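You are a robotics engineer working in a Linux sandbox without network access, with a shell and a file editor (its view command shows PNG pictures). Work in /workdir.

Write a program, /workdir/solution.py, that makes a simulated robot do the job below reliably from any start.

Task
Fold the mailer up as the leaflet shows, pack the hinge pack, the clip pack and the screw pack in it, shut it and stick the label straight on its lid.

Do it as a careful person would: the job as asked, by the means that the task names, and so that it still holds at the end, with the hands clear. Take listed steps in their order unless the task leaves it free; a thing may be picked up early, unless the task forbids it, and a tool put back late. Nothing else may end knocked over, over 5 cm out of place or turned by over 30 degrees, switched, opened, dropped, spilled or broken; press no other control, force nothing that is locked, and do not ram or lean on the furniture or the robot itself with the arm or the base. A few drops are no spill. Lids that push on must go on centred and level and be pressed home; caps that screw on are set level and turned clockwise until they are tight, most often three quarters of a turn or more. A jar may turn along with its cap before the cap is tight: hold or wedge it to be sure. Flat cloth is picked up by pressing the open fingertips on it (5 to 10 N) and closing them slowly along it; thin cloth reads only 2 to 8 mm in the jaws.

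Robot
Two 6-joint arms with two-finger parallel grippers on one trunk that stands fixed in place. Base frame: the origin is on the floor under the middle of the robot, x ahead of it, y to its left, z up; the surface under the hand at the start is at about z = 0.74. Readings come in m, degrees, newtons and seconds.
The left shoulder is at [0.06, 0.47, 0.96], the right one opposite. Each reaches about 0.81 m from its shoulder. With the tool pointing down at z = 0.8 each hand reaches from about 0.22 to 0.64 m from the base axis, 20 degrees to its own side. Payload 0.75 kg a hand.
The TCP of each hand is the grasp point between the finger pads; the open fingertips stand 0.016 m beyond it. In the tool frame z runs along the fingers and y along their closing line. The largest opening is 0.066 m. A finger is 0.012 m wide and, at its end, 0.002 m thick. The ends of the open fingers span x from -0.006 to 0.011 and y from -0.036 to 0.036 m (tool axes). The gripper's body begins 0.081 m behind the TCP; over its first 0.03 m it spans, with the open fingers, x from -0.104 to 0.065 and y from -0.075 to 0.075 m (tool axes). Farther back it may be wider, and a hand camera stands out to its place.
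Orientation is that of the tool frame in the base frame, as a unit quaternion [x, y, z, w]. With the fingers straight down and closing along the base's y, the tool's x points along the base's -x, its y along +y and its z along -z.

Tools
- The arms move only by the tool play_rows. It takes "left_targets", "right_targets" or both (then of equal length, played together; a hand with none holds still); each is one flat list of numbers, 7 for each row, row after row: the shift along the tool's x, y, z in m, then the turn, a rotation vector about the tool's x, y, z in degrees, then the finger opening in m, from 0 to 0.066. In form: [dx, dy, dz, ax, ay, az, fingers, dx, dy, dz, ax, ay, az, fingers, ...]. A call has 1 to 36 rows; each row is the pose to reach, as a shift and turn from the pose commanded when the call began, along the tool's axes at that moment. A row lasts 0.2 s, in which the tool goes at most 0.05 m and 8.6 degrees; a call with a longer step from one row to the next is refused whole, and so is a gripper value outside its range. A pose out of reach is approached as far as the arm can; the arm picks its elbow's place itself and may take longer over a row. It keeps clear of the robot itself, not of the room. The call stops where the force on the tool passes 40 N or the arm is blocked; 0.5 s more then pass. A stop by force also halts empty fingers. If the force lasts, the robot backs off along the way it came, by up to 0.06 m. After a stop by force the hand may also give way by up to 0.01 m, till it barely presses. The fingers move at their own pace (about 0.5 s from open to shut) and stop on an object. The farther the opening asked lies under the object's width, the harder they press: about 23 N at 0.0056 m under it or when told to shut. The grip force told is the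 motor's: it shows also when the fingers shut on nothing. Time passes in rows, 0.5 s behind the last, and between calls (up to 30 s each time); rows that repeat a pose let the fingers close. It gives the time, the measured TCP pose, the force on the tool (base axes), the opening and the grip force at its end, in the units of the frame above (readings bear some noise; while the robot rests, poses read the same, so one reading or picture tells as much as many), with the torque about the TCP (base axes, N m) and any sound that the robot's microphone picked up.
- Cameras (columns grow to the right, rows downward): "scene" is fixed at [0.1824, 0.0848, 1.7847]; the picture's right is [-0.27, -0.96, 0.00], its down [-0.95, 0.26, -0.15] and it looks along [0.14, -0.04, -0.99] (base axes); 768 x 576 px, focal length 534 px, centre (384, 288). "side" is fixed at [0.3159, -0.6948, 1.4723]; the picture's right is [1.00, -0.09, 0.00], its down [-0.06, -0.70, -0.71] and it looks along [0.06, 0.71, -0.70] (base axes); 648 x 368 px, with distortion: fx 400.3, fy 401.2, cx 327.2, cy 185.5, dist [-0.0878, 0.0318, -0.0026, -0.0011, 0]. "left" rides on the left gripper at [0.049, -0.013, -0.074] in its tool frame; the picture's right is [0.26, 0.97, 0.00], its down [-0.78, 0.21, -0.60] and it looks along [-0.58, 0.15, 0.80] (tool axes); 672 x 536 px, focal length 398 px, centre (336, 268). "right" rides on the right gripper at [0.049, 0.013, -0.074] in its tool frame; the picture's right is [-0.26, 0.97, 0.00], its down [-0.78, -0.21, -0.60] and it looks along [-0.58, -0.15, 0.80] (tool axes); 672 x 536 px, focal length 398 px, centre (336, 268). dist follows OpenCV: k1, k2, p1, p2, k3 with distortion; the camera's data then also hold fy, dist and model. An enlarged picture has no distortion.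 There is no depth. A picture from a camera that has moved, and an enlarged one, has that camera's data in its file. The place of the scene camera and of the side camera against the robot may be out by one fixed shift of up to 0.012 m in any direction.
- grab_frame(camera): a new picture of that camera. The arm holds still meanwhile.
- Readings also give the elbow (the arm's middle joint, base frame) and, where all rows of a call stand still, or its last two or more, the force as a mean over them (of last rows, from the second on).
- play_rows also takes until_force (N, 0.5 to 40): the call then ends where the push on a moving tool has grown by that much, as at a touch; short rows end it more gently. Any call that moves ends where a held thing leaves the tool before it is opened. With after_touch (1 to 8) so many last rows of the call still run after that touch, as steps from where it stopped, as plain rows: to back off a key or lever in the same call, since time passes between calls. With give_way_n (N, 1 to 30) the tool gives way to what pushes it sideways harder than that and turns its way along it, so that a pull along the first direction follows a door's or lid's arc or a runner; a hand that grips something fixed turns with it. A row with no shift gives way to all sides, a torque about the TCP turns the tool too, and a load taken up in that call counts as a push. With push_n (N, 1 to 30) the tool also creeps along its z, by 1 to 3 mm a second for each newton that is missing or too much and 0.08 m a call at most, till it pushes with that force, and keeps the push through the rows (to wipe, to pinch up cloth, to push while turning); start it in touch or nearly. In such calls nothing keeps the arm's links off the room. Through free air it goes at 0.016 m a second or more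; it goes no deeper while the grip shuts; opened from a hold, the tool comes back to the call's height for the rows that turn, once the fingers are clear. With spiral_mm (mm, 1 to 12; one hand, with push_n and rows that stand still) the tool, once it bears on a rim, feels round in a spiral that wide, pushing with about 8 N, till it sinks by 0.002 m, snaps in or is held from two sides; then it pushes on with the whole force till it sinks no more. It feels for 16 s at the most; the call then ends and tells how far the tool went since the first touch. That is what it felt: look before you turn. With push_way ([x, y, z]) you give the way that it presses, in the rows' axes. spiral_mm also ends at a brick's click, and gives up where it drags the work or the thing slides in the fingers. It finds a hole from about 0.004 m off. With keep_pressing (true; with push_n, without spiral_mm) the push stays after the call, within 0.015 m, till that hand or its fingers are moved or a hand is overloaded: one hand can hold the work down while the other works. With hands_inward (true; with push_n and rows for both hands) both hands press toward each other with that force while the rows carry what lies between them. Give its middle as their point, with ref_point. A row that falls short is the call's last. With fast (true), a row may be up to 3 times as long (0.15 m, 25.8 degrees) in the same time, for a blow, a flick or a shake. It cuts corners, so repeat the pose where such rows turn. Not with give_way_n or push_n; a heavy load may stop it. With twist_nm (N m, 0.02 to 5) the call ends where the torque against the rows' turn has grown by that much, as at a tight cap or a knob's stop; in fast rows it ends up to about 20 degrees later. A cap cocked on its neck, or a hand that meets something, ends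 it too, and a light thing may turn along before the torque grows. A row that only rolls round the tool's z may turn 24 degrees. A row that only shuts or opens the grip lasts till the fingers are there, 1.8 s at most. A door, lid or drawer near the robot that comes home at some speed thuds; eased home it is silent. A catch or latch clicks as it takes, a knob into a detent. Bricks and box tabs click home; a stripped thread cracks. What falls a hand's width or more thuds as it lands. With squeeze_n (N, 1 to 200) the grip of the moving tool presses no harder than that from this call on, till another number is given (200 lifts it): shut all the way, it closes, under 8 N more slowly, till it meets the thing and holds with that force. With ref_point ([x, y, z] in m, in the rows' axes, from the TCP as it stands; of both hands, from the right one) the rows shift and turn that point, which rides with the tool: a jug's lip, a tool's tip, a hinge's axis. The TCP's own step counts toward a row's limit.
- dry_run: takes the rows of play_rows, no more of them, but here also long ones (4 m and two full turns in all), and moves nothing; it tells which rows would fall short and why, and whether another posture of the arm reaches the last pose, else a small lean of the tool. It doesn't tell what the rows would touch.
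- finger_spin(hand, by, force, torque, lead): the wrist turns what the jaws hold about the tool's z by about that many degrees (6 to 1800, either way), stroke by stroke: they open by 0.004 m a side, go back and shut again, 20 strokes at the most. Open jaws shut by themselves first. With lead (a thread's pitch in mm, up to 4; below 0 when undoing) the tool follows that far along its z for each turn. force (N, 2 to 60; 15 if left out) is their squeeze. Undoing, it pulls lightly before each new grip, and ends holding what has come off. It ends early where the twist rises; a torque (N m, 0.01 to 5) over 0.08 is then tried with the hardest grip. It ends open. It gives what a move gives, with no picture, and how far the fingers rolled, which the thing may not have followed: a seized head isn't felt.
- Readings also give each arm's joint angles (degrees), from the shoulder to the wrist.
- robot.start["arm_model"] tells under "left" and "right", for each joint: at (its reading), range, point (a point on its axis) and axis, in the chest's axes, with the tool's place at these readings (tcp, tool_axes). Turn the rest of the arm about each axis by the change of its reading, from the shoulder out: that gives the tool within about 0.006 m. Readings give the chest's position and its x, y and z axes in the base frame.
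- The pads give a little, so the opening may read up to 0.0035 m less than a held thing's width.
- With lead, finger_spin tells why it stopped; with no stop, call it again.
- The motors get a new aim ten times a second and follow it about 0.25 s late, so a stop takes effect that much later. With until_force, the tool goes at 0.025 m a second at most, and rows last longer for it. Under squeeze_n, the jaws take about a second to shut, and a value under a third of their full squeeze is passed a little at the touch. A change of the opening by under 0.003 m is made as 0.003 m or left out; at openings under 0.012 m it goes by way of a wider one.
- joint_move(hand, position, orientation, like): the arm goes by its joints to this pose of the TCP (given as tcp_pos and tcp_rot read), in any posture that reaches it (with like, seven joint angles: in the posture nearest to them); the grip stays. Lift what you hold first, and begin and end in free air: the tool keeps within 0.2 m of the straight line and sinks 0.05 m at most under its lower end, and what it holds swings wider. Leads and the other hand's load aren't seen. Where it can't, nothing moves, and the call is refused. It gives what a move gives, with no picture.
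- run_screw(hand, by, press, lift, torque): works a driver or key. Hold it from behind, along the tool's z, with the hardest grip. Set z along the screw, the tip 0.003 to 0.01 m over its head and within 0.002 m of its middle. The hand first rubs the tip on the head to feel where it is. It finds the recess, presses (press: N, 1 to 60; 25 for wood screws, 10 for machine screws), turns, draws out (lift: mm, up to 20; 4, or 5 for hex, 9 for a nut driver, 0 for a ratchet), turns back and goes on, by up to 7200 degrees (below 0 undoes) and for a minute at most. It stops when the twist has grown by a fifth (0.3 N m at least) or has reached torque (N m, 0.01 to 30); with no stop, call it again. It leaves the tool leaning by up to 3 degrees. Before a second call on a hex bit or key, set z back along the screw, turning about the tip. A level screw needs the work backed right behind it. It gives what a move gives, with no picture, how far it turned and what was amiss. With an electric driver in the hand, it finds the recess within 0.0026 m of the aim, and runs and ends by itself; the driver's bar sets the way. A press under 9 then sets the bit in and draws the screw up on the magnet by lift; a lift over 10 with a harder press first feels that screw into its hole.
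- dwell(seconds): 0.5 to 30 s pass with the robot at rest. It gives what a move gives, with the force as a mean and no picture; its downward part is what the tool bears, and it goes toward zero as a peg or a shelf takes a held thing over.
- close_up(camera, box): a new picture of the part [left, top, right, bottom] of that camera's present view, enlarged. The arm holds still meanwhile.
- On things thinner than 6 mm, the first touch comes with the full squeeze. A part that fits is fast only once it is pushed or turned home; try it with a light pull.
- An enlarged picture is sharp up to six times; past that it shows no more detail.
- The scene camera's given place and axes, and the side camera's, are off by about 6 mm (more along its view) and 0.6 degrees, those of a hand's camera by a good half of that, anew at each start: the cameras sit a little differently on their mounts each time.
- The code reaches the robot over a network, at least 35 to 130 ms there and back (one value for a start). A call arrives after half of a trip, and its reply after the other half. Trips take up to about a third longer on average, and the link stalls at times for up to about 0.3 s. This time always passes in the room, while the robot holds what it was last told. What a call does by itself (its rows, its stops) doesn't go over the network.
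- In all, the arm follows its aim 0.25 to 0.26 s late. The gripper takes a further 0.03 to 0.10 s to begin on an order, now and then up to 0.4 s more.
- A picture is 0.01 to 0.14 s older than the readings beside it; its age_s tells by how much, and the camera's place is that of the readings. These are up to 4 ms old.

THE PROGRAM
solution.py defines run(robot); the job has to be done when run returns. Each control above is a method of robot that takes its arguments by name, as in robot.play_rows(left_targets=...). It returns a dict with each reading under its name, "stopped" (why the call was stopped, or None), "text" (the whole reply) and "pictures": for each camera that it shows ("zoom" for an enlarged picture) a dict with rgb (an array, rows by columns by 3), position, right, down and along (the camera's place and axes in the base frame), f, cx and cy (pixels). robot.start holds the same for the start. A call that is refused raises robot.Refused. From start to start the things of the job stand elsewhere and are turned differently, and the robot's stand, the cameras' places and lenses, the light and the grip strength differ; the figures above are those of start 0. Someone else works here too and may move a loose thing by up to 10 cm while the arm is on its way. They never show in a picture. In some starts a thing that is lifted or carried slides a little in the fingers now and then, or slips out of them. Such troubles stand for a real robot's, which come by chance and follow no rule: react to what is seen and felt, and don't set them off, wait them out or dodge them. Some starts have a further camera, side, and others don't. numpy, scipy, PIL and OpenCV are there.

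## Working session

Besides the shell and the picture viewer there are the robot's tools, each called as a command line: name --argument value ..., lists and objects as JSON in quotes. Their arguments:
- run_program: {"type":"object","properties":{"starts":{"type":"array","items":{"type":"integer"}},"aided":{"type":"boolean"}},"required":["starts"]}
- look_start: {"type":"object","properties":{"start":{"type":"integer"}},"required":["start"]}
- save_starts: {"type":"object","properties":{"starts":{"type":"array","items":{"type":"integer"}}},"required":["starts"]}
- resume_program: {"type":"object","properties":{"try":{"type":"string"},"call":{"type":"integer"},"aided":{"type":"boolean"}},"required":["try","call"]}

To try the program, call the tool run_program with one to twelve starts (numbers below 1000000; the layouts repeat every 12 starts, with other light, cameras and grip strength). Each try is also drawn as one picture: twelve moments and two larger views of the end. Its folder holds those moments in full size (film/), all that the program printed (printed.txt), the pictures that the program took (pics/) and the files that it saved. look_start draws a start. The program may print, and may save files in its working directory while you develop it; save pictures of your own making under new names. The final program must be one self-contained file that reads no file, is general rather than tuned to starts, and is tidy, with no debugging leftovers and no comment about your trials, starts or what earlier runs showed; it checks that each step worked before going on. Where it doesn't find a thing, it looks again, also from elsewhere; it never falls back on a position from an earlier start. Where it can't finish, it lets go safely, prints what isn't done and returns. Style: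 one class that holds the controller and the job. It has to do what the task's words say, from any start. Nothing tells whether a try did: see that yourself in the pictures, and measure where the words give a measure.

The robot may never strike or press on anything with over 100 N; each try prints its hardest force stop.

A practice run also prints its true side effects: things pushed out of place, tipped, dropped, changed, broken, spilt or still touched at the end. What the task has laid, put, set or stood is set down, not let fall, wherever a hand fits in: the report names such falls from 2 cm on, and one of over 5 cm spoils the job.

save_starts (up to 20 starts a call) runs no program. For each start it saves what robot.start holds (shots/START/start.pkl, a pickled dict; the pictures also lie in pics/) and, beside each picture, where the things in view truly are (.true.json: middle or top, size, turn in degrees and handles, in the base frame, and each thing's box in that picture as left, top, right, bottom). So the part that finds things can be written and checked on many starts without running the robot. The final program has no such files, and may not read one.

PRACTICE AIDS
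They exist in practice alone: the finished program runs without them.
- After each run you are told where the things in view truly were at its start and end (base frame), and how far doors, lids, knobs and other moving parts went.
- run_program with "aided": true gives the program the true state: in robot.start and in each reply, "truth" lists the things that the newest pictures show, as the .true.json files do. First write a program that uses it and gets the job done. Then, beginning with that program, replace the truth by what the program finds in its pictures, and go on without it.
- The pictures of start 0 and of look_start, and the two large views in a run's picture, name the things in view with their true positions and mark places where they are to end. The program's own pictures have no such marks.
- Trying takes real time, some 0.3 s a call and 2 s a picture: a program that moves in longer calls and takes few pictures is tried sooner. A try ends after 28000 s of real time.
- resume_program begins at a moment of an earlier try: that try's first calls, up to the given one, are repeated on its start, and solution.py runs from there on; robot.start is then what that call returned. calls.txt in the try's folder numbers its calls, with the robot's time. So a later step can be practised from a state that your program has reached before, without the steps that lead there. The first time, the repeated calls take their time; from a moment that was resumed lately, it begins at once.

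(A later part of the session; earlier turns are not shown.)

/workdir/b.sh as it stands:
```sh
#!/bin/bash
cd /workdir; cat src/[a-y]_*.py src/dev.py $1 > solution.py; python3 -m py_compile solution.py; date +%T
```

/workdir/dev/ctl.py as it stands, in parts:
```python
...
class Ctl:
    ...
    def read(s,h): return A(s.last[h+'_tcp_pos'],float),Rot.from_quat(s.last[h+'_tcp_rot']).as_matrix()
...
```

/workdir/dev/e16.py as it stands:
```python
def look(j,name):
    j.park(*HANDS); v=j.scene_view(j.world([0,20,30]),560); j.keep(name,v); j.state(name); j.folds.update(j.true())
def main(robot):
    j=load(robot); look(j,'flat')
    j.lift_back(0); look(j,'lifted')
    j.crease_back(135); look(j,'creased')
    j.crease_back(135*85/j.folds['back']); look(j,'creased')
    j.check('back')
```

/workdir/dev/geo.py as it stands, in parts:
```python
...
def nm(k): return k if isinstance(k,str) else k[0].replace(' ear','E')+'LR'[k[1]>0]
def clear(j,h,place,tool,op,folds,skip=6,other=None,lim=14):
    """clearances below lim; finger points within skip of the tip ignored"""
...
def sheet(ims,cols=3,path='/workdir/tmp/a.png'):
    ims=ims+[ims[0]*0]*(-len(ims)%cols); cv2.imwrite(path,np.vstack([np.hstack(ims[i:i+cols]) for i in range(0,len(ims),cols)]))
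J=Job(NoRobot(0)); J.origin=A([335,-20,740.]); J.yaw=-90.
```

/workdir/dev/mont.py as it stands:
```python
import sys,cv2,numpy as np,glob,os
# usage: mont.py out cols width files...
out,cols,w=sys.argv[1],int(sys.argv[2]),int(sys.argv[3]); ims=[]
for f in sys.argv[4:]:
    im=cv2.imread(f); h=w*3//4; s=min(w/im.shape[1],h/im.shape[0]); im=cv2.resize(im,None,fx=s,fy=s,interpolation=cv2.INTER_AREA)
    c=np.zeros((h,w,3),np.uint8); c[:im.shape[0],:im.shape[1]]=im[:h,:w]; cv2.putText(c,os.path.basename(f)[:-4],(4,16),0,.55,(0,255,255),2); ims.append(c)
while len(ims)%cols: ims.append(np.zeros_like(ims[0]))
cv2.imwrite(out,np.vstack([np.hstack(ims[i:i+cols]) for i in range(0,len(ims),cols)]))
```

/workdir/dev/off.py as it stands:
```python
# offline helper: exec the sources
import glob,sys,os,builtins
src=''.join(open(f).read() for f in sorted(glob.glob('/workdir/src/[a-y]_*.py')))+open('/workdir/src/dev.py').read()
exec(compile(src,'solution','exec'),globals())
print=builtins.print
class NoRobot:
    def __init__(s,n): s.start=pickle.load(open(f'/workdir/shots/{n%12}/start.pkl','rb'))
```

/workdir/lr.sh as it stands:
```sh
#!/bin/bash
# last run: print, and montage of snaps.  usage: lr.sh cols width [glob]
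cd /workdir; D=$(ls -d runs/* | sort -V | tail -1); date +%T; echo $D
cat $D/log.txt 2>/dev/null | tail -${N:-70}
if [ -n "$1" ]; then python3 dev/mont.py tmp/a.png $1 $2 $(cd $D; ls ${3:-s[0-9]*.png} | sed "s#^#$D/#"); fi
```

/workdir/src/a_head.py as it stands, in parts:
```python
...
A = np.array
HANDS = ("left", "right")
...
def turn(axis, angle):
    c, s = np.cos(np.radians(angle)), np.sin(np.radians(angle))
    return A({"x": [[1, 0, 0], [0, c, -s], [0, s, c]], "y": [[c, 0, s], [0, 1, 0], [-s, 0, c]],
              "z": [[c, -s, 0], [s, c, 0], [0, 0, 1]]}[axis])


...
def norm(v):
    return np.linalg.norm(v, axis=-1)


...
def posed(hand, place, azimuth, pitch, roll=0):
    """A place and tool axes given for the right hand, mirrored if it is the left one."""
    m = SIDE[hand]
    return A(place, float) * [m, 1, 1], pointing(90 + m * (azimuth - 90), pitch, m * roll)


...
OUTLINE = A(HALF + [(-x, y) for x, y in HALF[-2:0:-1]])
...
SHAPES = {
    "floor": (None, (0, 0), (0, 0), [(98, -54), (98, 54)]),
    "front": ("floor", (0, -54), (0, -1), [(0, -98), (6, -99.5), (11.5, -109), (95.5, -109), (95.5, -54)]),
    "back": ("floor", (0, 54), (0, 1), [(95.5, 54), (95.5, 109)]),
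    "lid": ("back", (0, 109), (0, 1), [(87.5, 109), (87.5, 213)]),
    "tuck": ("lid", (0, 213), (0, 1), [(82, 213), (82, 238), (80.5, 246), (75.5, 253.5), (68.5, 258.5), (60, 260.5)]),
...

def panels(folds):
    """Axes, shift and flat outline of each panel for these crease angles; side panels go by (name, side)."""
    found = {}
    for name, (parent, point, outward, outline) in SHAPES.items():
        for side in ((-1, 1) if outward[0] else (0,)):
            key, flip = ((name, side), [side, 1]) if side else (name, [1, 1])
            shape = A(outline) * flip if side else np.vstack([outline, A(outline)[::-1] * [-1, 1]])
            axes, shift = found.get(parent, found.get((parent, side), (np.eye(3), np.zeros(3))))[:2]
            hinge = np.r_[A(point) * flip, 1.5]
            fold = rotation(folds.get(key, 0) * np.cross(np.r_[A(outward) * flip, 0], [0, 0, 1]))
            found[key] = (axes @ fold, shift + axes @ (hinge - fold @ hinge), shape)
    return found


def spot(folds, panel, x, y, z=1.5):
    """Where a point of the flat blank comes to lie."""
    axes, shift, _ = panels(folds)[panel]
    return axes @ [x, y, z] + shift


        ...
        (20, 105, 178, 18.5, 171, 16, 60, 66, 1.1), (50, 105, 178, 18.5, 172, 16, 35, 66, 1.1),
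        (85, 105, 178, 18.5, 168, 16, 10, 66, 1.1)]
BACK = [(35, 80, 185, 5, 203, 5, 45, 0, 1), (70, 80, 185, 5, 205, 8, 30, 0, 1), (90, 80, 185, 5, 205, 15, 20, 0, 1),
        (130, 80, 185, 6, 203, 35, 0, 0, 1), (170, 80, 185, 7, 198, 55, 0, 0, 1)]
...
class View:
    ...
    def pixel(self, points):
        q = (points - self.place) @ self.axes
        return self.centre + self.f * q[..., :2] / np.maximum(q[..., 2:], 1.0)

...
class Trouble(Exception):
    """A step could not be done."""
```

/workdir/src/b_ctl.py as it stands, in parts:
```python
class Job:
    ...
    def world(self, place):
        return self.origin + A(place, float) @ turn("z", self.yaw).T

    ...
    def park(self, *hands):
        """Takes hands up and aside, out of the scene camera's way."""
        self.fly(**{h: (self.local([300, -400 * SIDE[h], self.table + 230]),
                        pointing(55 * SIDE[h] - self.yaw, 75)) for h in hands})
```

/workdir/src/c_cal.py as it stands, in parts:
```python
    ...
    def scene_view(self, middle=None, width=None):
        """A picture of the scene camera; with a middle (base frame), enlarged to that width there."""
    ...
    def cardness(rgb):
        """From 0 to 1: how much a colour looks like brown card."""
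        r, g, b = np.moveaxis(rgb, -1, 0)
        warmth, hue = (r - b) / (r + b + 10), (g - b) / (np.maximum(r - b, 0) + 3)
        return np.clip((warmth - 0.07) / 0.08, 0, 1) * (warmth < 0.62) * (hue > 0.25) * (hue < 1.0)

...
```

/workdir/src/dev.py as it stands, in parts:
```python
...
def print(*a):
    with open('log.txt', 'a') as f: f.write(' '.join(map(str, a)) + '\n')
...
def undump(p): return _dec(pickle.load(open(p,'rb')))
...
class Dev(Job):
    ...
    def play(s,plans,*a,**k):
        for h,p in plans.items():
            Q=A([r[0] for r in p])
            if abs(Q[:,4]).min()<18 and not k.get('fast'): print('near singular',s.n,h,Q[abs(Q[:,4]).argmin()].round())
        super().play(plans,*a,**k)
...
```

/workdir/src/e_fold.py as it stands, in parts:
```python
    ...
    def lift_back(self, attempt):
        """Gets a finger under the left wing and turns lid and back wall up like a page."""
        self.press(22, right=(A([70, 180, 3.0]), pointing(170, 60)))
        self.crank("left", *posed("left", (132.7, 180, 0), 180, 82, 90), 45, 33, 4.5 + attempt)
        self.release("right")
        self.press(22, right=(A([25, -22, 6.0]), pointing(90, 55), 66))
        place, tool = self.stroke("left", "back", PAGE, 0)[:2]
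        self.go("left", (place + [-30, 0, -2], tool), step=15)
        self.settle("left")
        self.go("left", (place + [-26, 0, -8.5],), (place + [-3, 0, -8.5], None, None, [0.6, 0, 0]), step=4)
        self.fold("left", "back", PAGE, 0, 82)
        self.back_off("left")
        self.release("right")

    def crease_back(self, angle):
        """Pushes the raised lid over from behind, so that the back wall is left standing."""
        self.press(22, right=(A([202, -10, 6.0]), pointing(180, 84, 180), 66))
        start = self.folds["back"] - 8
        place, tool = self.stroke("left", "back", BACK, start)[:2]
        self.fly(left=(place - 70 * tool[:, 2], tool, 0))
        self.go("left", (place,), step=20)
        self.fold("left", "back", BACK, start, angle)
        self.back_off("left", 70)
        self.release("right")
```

resume_program --try "024_start4" --call 157 --aided true

```text
start 4: the program ran to its end; ended at 255 s after 49 calls; force stops 0; side effects: pk mailer right inner is still touched; picture: runs/042_start4/film.png
truly, at the start (base frame, m): mailer middle [0.445, 0.052, 0.741], turned 132.0 degrees; hinge pack middle [0.326, 0.297, 0.748], turned 48.0 degrees; mailer inside top [0.442, 0.049, 0.743], turned 132.0 degrees; clip pack middle [0.466, 0.257, 0.748], turned -32.0 degrees; screw pack middle [0.52, 0.369, 0.748], turned -151.0 degrees; label middle [0.499, -0.4, 0.815], turned -89.0 degrees; mailer right inner wall middle [0.32, 0.191, 0.741], turned to 0.0 degrees (shut 90.0, open 0.0); mailer right wall top middle [0.34, 0.169, 0.741], turned to 0.0 degrees (shut 90.0, open 0.0); mailer lid middle [0.324, -0.056, 0.741], turned to -0.0 degrees (shut 90.0, open 0.0); mailer right outer wall middle [0.361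, 0.146, 0.741], turned to -0.0 degrees (shut 90.0, open 0.0); mailer back wall middle [0.384, -0.002, 0.741], turned to -0.0 degrees (shut 90.0, open 0.0); mailer right front ear middle [0.425, 0.194, 0.741], turned to -0.0 degrees (shut 90.0, open 0.0); mailer left lid wing middle [0.395, -0.136, 0.741], turned to 0.0 degrees (shut 90.0, open 0.0); mailer tuck flap middle [0.268, -0.107, 0.741], turned to -0.0 degrees (shut 90.0, open 0.0); mailer left back ear middle [0.464, -0.09, 0.741], turned to 0.0 degrees (shut 90.0, open 0.0); mailer right lid wing middle [0.252, 0.023, 0.741], turned to 0.0 degrees (shut 90.0, open 0.0)
truly, at the end (base frame, m): mailer middle [0.344, -0.004, 0.742], turned -92.0 degrees; hinge pack middle [0.326, 0.297, 0.748], turned 48.0 degrees; mailer inside top [0.348, -0.004, 0.743], turned -92.0 degrees; clip pack middle [0.466, 0.257, 0.748], turned -32.0 degrees; screw pack middle [0.52, 0.369, 0.748], turned -151.0 degrees; label middle [0.499, -0.4, 0.815], turned -89.0 degrees; mailer right inner wall middle [0.338, -0.191, 0.741], turned to -0.0 degrees (shut 90.0, open 0.0); mailer right wall top middle [0.339, -0.161, 0.742], turned to -0.0 degrees (shut 90.0, open 0.0); mailer right outer wall middle [0.34, -0.13, 0.742], turned to -0.0 degrees (shut 90.0, open 0.0); mailer right front ear middle [0.26, -0.12, 0.742], turned to 0.0 degrees (shut 90.0, open 0.0); mailer right back ear middle [0.414, -0.125, 0.759], turned to 0.1 degrees (shut 90.0, open 0.0); mailer right lid wing middle [0.474, -0.115, 0.815], turned to 0.1 degrees (shut 90.0, open 0.0); mailer front wall middle [0.263, -0.002, 0.742], turned to 0.1 degrees (shut 90.0, open 0.0); mailer back wall middle [0.418, -0.007, 0.76], turned to 42.7 degrees (shut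 90.0, open 0.0); mailer lid middle [0.477, -0.008, 0.815], turned to 0.8 degrees (shut 90.0, open 0.0); label feeder middle [0.539, -0.399, 0.777], turned -89.0 degrees
truly, parts that move: mailer right inner wall turns from 90 (shut) to 0 (open) degrees: 0 at the start, 0 to 0 on the way, -0 at the end; mailer right wall top turns from 90 (shut) to 0 (open) degrees: 0 at the start, 0 to 0 on the way, -0 at the end; mailer lid turns from 90 (shut) to 0 (open) degrees: -0 at the start, -0 to 8.5 on the way, 0.8 at the end; mailer right outer wall turns from 90 (shut) to 0 (open) degrees: -0 at the start, -0 to 0.1 on the way, -0 at the end; mailer back wall turns from 90 (shut) to 0 (open) degrees: -0 at the start, -0 to 83.5 on the way, 42.7 at the end; mailer right front ear turns from 90 (shut) to 0 (open) degrees: -0 at the start, -0 to -0 on the way, 0 at the end; mailer left lid wing turns from 90 (shut) to 0 (open) degrees: 0 at the start, 0 to 31.7 on the way, 12.7 at the end; mailer tuck flap turns from 90 (shut) to 0 (open) degrees: -0 at the start, -0 to 0.1 on the way, 0.1 at the end
```

```bash
cd /workdir; ./lr.sh 2 600
```

```text
07:47:44
runs/042_start4
load (0.4000000000000057, '/workdir/runs/024_start4/ck_cal.pkl')
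  ## flat box [-4.  2.  2.] 1 tilt 0  
  more 9.6 1.7
crank 4.5 -1.1 2.0 [ 0.06 -0.24  0.85]
held t=237.0 l p=[-98.   21.9 132.3] err=[-1.4 -1.3 -1. ] rot=[-0.3  0.2 -0. ] op=65.9
  ##  box [-6.  2.  1.] 1 tilt 0  bw=84 Llidwing=22 lid=7
  ## lifted box [-9.  3.  1.] 1 tilt 0  
Traceback (most recent call last):
  File "solution.py", line 876, in run
    try: main(robot)
         ~~~~^^^^^^^
  File "solution.py", line 905, in main
    j.crease_back(135); look(j,'creased')
    ~~~~~~~~~~~~~^^^^^
  File "solution.py", line 808, in crease_back
    self.fly(left=(place - 70 * tool[:, 2], tool, 0))
    ~~~~~~~~^^^^^^^^^^^^^^^^^^^^^^^^^^^^^^^^^^^^^^^^^
  File "solution.py", line 412, in fly
    self.play({h: self.sweep(h, *pose) for h, pose in poses.items()}, fast=True)
                  ~~~~~~~~~~^^^^^^^^^^
  File "solution.py", line 373, in sweep
    raise Trouble(f"the {h} hand cannot reach {np.round(self.world(place))}")
<run_path>.Trouble: the left hand cannot reach [526. 121. 837.]
```

```bash
cd /workdir; cat > tmp/p1.py <<'E'
exec(open('/workdir/dev/geo.py').read())
J.origin=A([347,-22,740.]); J.yaw=-93
h='left'
for th in (44,):
  for y in (150,170,190):
    for az,p,roll in [(186,6,45),(190,10,45),(195,12,45),(200,16,45),(195,5,45)]:
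        f={'back':th,'lid':1,('wing',-1):13}
        P=spot({'back':th-7},'back',-80,y,0); R=posed(h,P,az,p,roll)[1]; c,q=clear(J,h,P,R,0,f); c2,q2=clear(J,h,P-70*R[:,2],R,0,f)
        print(y,az,p,P.round(),c,None if q is None else q.round(),'|',None if q2 is None else q2.round())
E
python3 tmp/p1.py
```

```text
150 186 6 [-80. 132.  58.] {'lid': (5.9, 'f-12'), 'wingL': (-1.4, 'f-51'), 'table': (-2.3, 'rail'), 'joint': (6.3, 1)} [ 24.  64.  73.  97.  75. -92.] | [ 16.  61.  78.  92.  81. -94.]
150 190 10 [-80. 132.  58.] {'lid': (5.4, 'f-12'), 'wingL': (-1.4, 'f-48'), 'table': (5.1, 'rail'), 'joint': (6.3, 1)} [ 24.  64.  69.  90.  75. -86.] | [ 17.  60.  73.  85.  81. -88.]
150 195 12 [-80. 132.  58.] {'lid': (5.3, 'f-15'), 'wingL': (-1.5, 'f-51'), 'table': (8.8, 'rail'), 'joint': (4.1, 1)} [ 24.  66.  62.  84.  78. -82.] | [ 17.  63.  64.  80.  84. -82.]
150 200 16 [-80. 132.  58.] {'lid': (4.4, 'f-15'), 'wingL': (-1.4, 'f-48'), 'joint': (2.4, 1)} [ 24.  68.  55.  77.  80. -76.] | [ 17.  65.  55.  73.  87. -76.]
150 195 5 [-80. 132.  58.] {'lid': (7.0, 'f-12'), 'wingL': (2.7, 'f-57'), 'table': (-4.1, 'rail'), 'joint': (0.2, 1)} [ 24.  70.  59.  90.  82. -84.] | [ 16.  68.  61.  85.  88. -84.]
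170 186 6 [-80. 148.  70.] {'lid': (8.5, 'f-12'), 'wingL': (0.2, 'f-54'), 'table': (9.7, 'rail'), 'joint': (5.9, 1)} [ 24.  64.  69.  96.  75. -88.] | [ 16.  61.  74.  91.  81. -90.]
170 190 10 [-80. 148.  70.] {'lid': (7.8, 'f-15'), 'wingL': (0.1, 'f-54'), 'joint': (5.5, 1)} [ 24.  65.  64.  89.  76. -82.] | [ 16.  61.  68.  84.  81. -84.]
170 195 12 [-80. 148.  70.] {'lid': (7.7, 'f-15'), 'wingL': (1.6, 'f-57'), 'joint': (2.8, 1)} [ 23.  67.  56.  83.  79. -77.] | [ 16.  65.  58.  79.  85. -78.]
170 200 16 [-80. 148.  70.] {'lid': (6.9, 'f-18'), 'wingL': (2.0, 'f-51'), 'joint': (0.4, 1)} [ 24.  70.  48.  76.  82. -71.] | [ 17.  68.  47.  73.  88. -71.]
170 195 5 [-80. 148.  70.] {'lid': (9.6, 'f-12'), 'wingL': (7.0, 'f-51'), 'table': (7.9, 'rail'), 'REACH': (-99, '')} None | [ 16.  70.  55.  85.  89. -80.]
190 186 6 [-80. 164.  82.] {'lid': (11.0, 'f-15'), 'wingL': (3.9, 'f-54'), 'joint': (5.1, 1)} [ 23.  65.  64.  94.  75. -83.] | [ 16.  62.  69.  90.  81. -86.]
190 190 10 [-80. 164.  82.] {'lid': (10.3, 'f-15'), 'wingL': (4.8, 'f-51'), 'joint': (4.2, 1)} [ 23.  66.  58.  87.  76. -78.] | [ 16.  62.  63.  83.  82. -79.]
190 195 12 [-80. 164.  82.] {'lid': (10.3, 'f-18'), 'wingL': (7.0, 'f-51'), 'joint': (0.9, 1)} [ 23.  69.  49.  82.  80. -72.] | [ 16.  67.  52.  78.  86. -73.]
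190 200 16 [-80. 164.  82.] {'lid': (9.3, 'f-18'), 'wingL': (8.5, 'f-45'), 'REACH': (-99, '')} None | None
190 195 5 [-80. 164.  82.] {'lid': (12.3, 'f-15'), 'wingL': (11.4, 'f-45'), 'leaflet': (13.9, 'rail'), 'REACH': (-99, '')} None | None
```

```bash
cd /workdir; sed -i 's/BACK = \[(35, 80, 185, 5, 203, 5, 45, 0, 1), (70, 80, 185, 5, 205, 8, 30, 0, 1)/BACK = [(40, 80, 185, 3, 187, 8, 45, 0, 1), (70, 80, 185, 5, 200, 10, 30, 0, 1)/; s/(85, 105, 178, 18.5, 168, 16, 10, 66, 1.1)/(90, 105, 178, 18.5, 168, 16, 10, 66, 1.1)/' src/a_head.py; sed -i 's/PAGE, 0, 82)/PAGE, 0, 88)/; s/self.folds\["back"\] - 8/self.folds["back"] - 7/' src/e_fold.py
sed -i 's/j.park(\*HANDS); v=j.scene_view(j.world(\[0,20,30\]),560); j.keep/j.park(*HANDS); v=j.scene_view(j.world([0,20,30]),560); j.call("grab_frame",camera="scene"); j.keep/' dev/e16.py; ./b.sh dev/e16.py
```

```text
07:48:06
```

resume_program --try "024_start4" --call 157 --aided true

```text
start 4: the program ran to its end; ended at 317 s after 74 calls; force stops 0; side effects: none; picture: runs/043_start4/film.png
truly, at the start (base frame, m): mailer middle [0.445, 0.052, 0.741], turned 132.0 degrees; hinge pack middle [0.326, 0.297, 0.748], turned 48.0 degrees; mailer inside top [0.442, 0.049, 0.743], turned 132.0 degrees; clip pack middle [0.466, 0.257, 0.748], turned -32.0 degrees; screw pack middle [0.52, 0.369, 0.748], turned -151.0 degrees; label middle [0.499, -0.4, 0.815], turned -89.0 degrees; mailer right inner wall middle [0.32, 0.191, 0.741], turned to 0.0 degrees (shut 90.0, open 0.0); mailer right wall top middle [0.34, 0.169, 0.741], turned to 0.0 degrees (shut 90.0, open 0.0); mailer lid middle [0.324, -0.056, 0.741], turned to -0.0 degrees (shut 90.0, open 0.0); mailer right outer wall middle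 [0.361, 0.146, 0.741], turned to -0.0 degrees (shut 90.0, open 0.0); mailer back wall middle [0.384, -0.002, 0.741], turned to -0.0 degrees (shut 90.0, open 0.0); mailer right front ear middle [0.425, 0.194, 0.741], turned to -0.0 degrees (shut 90.0, open 0.0); mailer left lid wing middle [0.395, -0.136, 0.741], turned to 0.0 degrees (shut 90.0, open 0.0); mailer tuck flap middle [0.268, -0.107, 0.741], turned to -0.0 degrees (shut 90.0, open 0.0); mailer left back ear middle [0.464, -0.09, 0.741], turned to 0.0 degrees (shut 90.0, open 0.0); mailer right lid wing middle [0.252, 0.023, 0.741], turned to 0.0 degrees (shut 90.0, open 0.0)
truly, at the end (base frame, m): mailer middle [0.344, -0.006, 0.741], turned -92.0 degrees; hinge pack middle [0.326, 0.297, 0.748], turned 48.0 degrees; mailer inside top [0.348, -0.006, 0.743], turned -92.0 degrees; clip pack middle [0.466, 0.257, 0.748], turned -32.0 degrees; screw pack middle [0.52, 0.369, 0.748], turned -151.0 degrees; label middle [0.499, -0.4, 0.815], turned -89.0 degrees; label feeder middle [0.539, -0.399, 0.777], turned -89.0 degrees; mailer right inner wall middle [0.338, -0.193, 0.742], turned to 0.0 degrees (shut 90.0, open 0.0); mailer right lid wing middle [0.409, -0.115, 0.849], turned to 0.1 degrees (shut 90.0, open 0.0); mailer left inner wall middle [0.35, 0.181, 0.742], turned to -0.0 degrees (shut 90.0, open 0.0); mailer right wall top middle [0.339, -0.162, 0.742], turned to -0.0 degrees (shut 90.0, open 0.0); mailer left lid wing middle [0.412, 0.099, 0.849], turned to 12.7 degrees (shut 90.0, open 0.0); mailer left wall top middle [0.349, 0.151, 0.742], turned to -0.0 degrees (shut 90.0, open 0.0); mailer right back ear middle [0.398, -0.126, 0.767], turned to -1.2 degrees (shut 90.0, open 0.0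); mailer right outer wall middle [0.34, -0.132, 0.742], turned to 0.0 degrees (shut 90.0, open 0.0); mailer right front ear middle [0.26, -0.122, 0.742], turned to 0.6 degrees (shut 90.0, open 0.0)
truly, parts that move: mailer right inner wall turns from 90 (shut) to 0 (open) degrees: 0 at the start, 0 to 0 on the way, 0 at the end; mailer right wall top turns from 90 (shut) to 0 (open) degrees: 0 at the start, -0.1 to 0 on the way, -0 at the end; mailer lid turns from 90 (shut) to 0 (open) degrees: -0 at the start, -0 to 11.9 on the way, 1.4 at the end; mailer right outer wall turns from 90 (shut) to 0 (open) degrees: -0 at the start, -0 to 0.7 on the way, 0 at the end; mailer back wall turns from 90 (shut) to 0 (open) degrees: -0 at the start, -0 to 90.2 on the way, 81.6 at the end; mailer right front ear turns from 90 (shut) to 0 (open) degrees: -0 at the start, -0 to 0.6 on the way, 0.6 at the end; mailer left lid wing turns from 90 (shut) to 0 (open) degrees: 0 at the start, 0 to 31.6 on the way, 12.7 at the end; mailer tuck flap turns from 90 (shut) to 0 (open) degrees: -0 at the start, -0 to 0.1 on the way, 0.1 at the end
```

```bash
cd /workdir; ./lr.sh 2 600
```

```text
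07:50:57
runs/043_start4
load (0.4000000000000057, '/workdir/runs/024_start4/ck_cal.pkl')
  ## flat box [-4.  2.  2.] 1 tilt 0  
crank 4.5 -0.5 2.0 [0.57 0.38 0.46]
held t=237.1 l p=[-98.    8.  131.6] err=[-1.3 -2.  -0.6] rot=[ 0.   0.4 -0.2] op=65.9
  ##  box [-5.  2.  1.] 1 tilt 0  bw=90 Llidwing=23 lid=7
  ## lifted box [-7.  3.  1.] 1 tilt 0  
held t=272.1 l p=[-80.8 -43.1  91.5] err=[-0.8 -1.2  0.6] rot=[ 0.4  0.2 -0.7] op=0.0
  ##  box [-7.  3.  2.] 1 tilt 0  Llidwing=13 lid=7 Rbe=-1 Rfe=1
  ## creased box [-7.  3.  1.] 1 tilt 0  Llidwing=13 Rbe=-1 Rfe=1
  more 2.9 0.6
held t=306.7 l p=[-81.1 -52.3  79.9] err=[-1.1 -0.5  0.9] rot=[ 0.7  0.5 -0.5] op=0.0
  ##  box [-7.  3.  2.] 1 tilt 0  Llidwing=13 lid=11 Rbe=-7 Rfe=1
  ## creased box [-7.  3.  1.] 1 tilt 0  Llidwing=13 Rbe=-1 Rfe=1
== checkpoint back call 231 t=316.9
```

View /workdir/tmp/a.png

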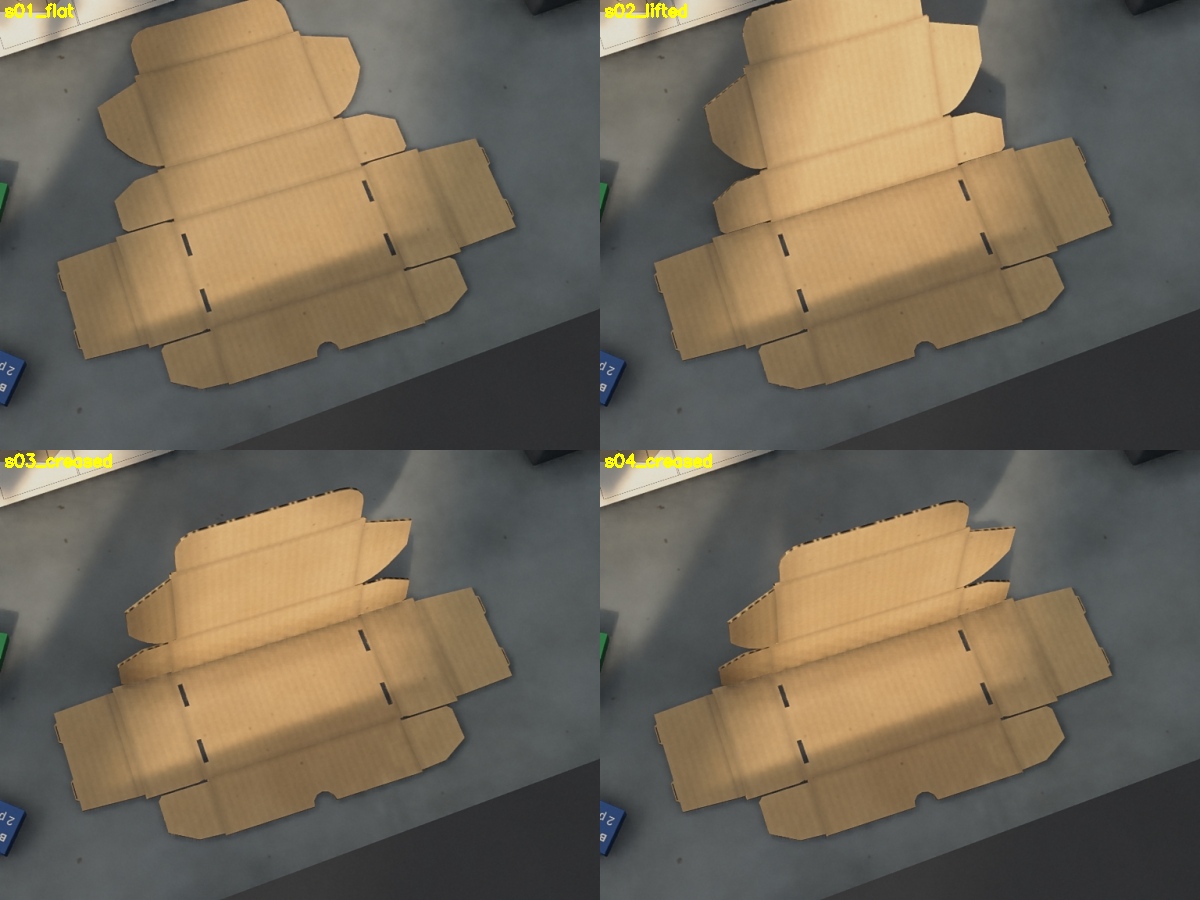

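```bash
cd /workdir; python3 - <<'E'
s=open('src/a_head.py').read()
old=s[s.index("def panels(folds):"):s.index("def spot(")]
new='''def flat_panels():
    """Each panel's parent, hinge point, way outward and outline; side panels go by (name, side)."""
    found = {}
    for name, (parent, point, outward, outline) in SHAPES.items():
        for side in ((-1, 1) if outward[0] else (0,)):
            key, flip = ((name, side), [side, 1]) if side else (name, [1, 1])
            shape = A(outline) * flip if side else np.vstack([outline, A(outline)[::-1] * [-1, 1]])
            found[key] = (parent if parent in found else (parent, side), np.r_[A(point) * flip, 1.5], A(outward) * flip, shape)
    return found


PANELS = flat_panels()
# The cut edges of each panel, as pairs of points in the middle of the card's thickness.
CUTS = {key: A([[(*a, 1.5), (*b, 1.5)] for a, b in zip(shape, np.roll(shape, -1, 0))
                if norm(b - a) > 4 and cv2.pointPolygonTest(OUTLINE.astype(np.float32), tuple((a + b) / 2), True) < 1.5]).reshape(-1, 2, 3)
        for key, (*_, shape) in PANELS.items()}


def panels(folds):
    """Axes, shift and flat outline of each panel for these crease angles."""
    found = {}
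    for key, (parent, hinge, outward, shape) in PANELS.items():
        axes, shift = found.get(parent, (np.eye(3), np.zeros(3)))[:2]
        fold = turn("y", -outward[0] * folds.get(key, 0)) if outward[0] else turn("x", outward[1] * folds.get(key, 0))
        found[key] = (axes @ fold, shift + axes @ (hinge - fold @ hinge), shape)
    return found


'''
s=s.replace(old,new); open('src/a_head.py','w').write(s)
E
cat > src/c_see.py <<'E'
    # ------------------------------------------------------------------ seeing the folded mailer
    def sketch(self, view, state):
        """The mailer as a view from above would show it: 1 on its faces and 2 on cut edges that face up."""
        image, frame = np.zeros(view.rgb.shape[:2], np.uint8), turn("z", state["yaw"])
        origin, parts = A([state["x"], state["y"], self.table]), []
        width = 3 * view.f / norm(origin - view.place)
        for key, (axes, shift, shape) in panels(state).items():
            axes, shift = frame @ axes, origin + frame @ shift
            face = shape @ axes[:, :2].T + shift
            cuts = CUTS[key] @ axes.T + shift
            along = cuts[:, 1] - cuts[:, 0]
            upward = np.cross(along, axes[:, 2]) / norm(along)[:, None]
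            upward *= np.sign(((cuts[:, 0] - face.mean(0)) * upward).sum(1))[:, None]
            parts.append((face[:, 2].max(), [face, face + 3 * axes[:, 2]], cuts[upward[:, 2] > 0.6]))
        for _, faces, cuts in sorted(parts, key=lambda part: part[0]):
            corners = np.round(16 * view.pixel(A(faces)) - 8).astype(np.int32)
            for face in corners:
                cv2.fillPoly(image, [face], 1, shift=4)
            cv2.polylines(image, np.round(16 * view.pixel(cuts) - 8).astype(np.int32), False, 2, max(1, int(width - 1)), shift=4)
        return image

    def evidence(self, view):
        """Per pixel, what speaks for a face of the card and what for a cut edge."""
        card = self.cardness(view.soft) - 0.5
        red = cv2.GaussianBlur(view.soft[..., 0], (0, 0), 0.7)
        size = 2 * int(4 * view.f / norm(self.origin - view.place)) + 1
        lit = cv2.morphologyEx(red, cv2.MORPH_CLOSE, cv2.getStructuringElement(cv2.MORPH_ELLIPSE, (size, size)))
        dark = np.minimum(1 - red / (lit + 1), 0.4)
        return card, np.maximum(card, 0) + 8 * (dark - 0.05)

    def fit(self, view, doubtful=()):
        """Fits the mailer's frame and creases to a view; the doubtful creases may be at any angle."""
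        face, cut = self.evidence(view)
        area = (norm(self.origin - view.place) / view.f) ** 2
        expected = {**dict.fromkeys(list(PANELS)[1:], 0.0), **self.folds}
        state = {**expected, "x": self.origin[0], "y": self.origin[1], "yaw": self.yaw}

        def score(state):
            image = self.sketch(view, state)
            strain = sum((0.1 if key in doubtful else 2.5) * abs(state[key] - angle) for key, angle in expected.items())
            return area * (face[image == 1].sum() + cut[image == 2].sum()) - strain

        best = score(state)
        for step in (8, 4, 4, 2, 2, 1, 1, 0.5):
            for key in ["x", "y", "yaw", *expected]:
                size = step / 2 if key == "yaw" else step if key in ("x", "y", "back", "lid") else 2 * step
                if key in doubtful and step >= 4:
                    values = np.arange(0, 125, 4.0)
                else:
                    values = state[key] + A([-size, size])
                for value in values:
                    if key not in expected or value >= -3:
                        trial = {**state, key: value}
                        best, state = max((best, state), (score(trial), trial), key=lambda pair: pair[0])
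        image = self.sketch(view, state)
        self.origin, self.yaw = A([state.pop("x"), state.pop("y"), self.table]), state.pop("yaw")
        self.folds = state
        return face[image == 1].mean() + 0.5

    def look(self, *doubtful):
        """Takes the hands away and measures the mailer anew."""
        self.park(*HANDS)
        view = self.scene_view(self.world([0, 40, 30]), 600)
        self.fit(view, doubtful)
        return view
E
cat > dev/vfit.py <<'E'
# usage: vfit.py glob  -- refit gallery pictures
exec(open('/workdir/dev/geo.py').read())
import glob,time
def overlay(j,v,crop=True):
    st={**j.folds,'x':j.origin[0],'y':j.origin[1],'yaw':j.yaw}; im=j.sketch(v,st); o=v.rgb[:,:,::-1].copy()
    e=cv2.morphologyEx((im>0).astype(np.uint8),cv2.MORPH_GRADIENT,np.ones((2,2),np.uint8))>0
    o[e]=(o[e]*.3+A([0,180,0])).astype(np.uint8); o[im==2]=(o[im==2]*.6+A([100,0,100])).astype(np.uint8); return o
if __name__=='__main__':
  ims=[]
  for f in [f for g in sys.argv[1:] for f in sorted(glob.glob('/workdir/runs/'+g))]:
    d=undump(f); J.origin,J.yaw,J.folds,J.table=d['origin'],d['yaw'],dict(d['folds']),d['table']; t=time.time()
    q=J.fit(d['view'],d.get('doubt',('back',)))
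    m=d['T']['mailer']
    print(f[14:],f'{time.time()-t:.1f}s q={q:.3f}',(J.origin-1000*A(m['centre']))[:2].round(1),round(J.yaw-m['yaw'],1),' '.join(f"{nm(k)}={a:.0f}({d['true'].get(k,np.nan):.0f})" for k,a in J.folds.items() if abs(a)>.9 or abs(d['true'].get(k,0))>1.5))
    ims.append(cv2.resize(overlay(J,d['view']),(640,480),interpolation=cv2.INTER_AREA))
  sheet(ims[-4:],2)
E
python3 dev/vfit.py '043*/g*.pkl'
```

```text
043_start4/g01_flat.pkl 0.6s q=0.995 [-2.7 -4.4] -1.0 front=5(nan) tuck=1(nan) frontEL=2(0) frontER=-1(0) backER=-2(0) wingL=1(nan)
043_start4/g02_lifted.pkl 0.6s q=0.993 [-3.7 -4.4] -1.0 front=10(nan) back=43(nan) lid=1(nan) frontER=-1(0) wingL=8(nan) wingR=5(0) outerR=1(0) topL=1(-0) topR=2(-0)
043_start4/g03_creased.pkl 0.6s q=0.996 [-1.7 -4.9] -0.5 back=77(nan) lid=1(nan) tuck=2(nan) frontEL=1(nan) frontER=-1(1) wingL=16(13) wingR=3(0) outerR=-2(0) innerR=2(0)
043_start4/g04_creased.pkl 0.6s q=0.995 [-2.2 -4.4] -0.5 front=-2(nan) back=81(nan) lid=1(nan) backEL=1(nan) wingL=16(13) wingR=3(0) outerL=-1(nan) topL=-2(-0)
```

```bash
cd /workdir && ls && wc -l src/*.py dev/*.py
```

```text
__pycache__
b.sh
dev
lr.sh
mk.sh
pics
runs
shots
solution.py
src
start0
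tmp
   279 src/a_head.py
   169 src/b_ctl.py
   200 src/c_cal.py
    65 src/c_see.py
    86 src/d_place.py
    87 src/dev.py
    92 src/e_fold.py
    73 dev/base.py
     2 dev/cal11.py
    20 dev/calan.py
    26 dev/calan2.py
    18 dev/calx.py
     7 dev/chk1.py
    16 dev/chk2.py
   112 dev/ctl.py
    47 dev/design_survey.py
    16 dev/dry.py
    18 dev/e1.py
    22 dev/e10.py
    19 dev/e11.py
    29 dev/e12.py
    24 dev/e13.py
    27 dev/e14.py
    22 dev/e15.py
     8 dev/e16.py
    24 dev/e2.py
    15 dev/e3.py
    24 dev/e4.py
    15 dev/e5.py
     5 dev/e6.py
    12 dev/e7.py
     4 dev/e8.py
    16 dev/e9.py
    24 dev/fing.py
    22 dev/fr.py
    70 dev/geo.py
    32 dev/kin.py
    15 dev/kp.py
     8 dev/mont.py
     7 dev/off.py
    96 dev/old_swivel.py
    16 dev/vfit.py
    48 dev/vis.py
  1937 total
```

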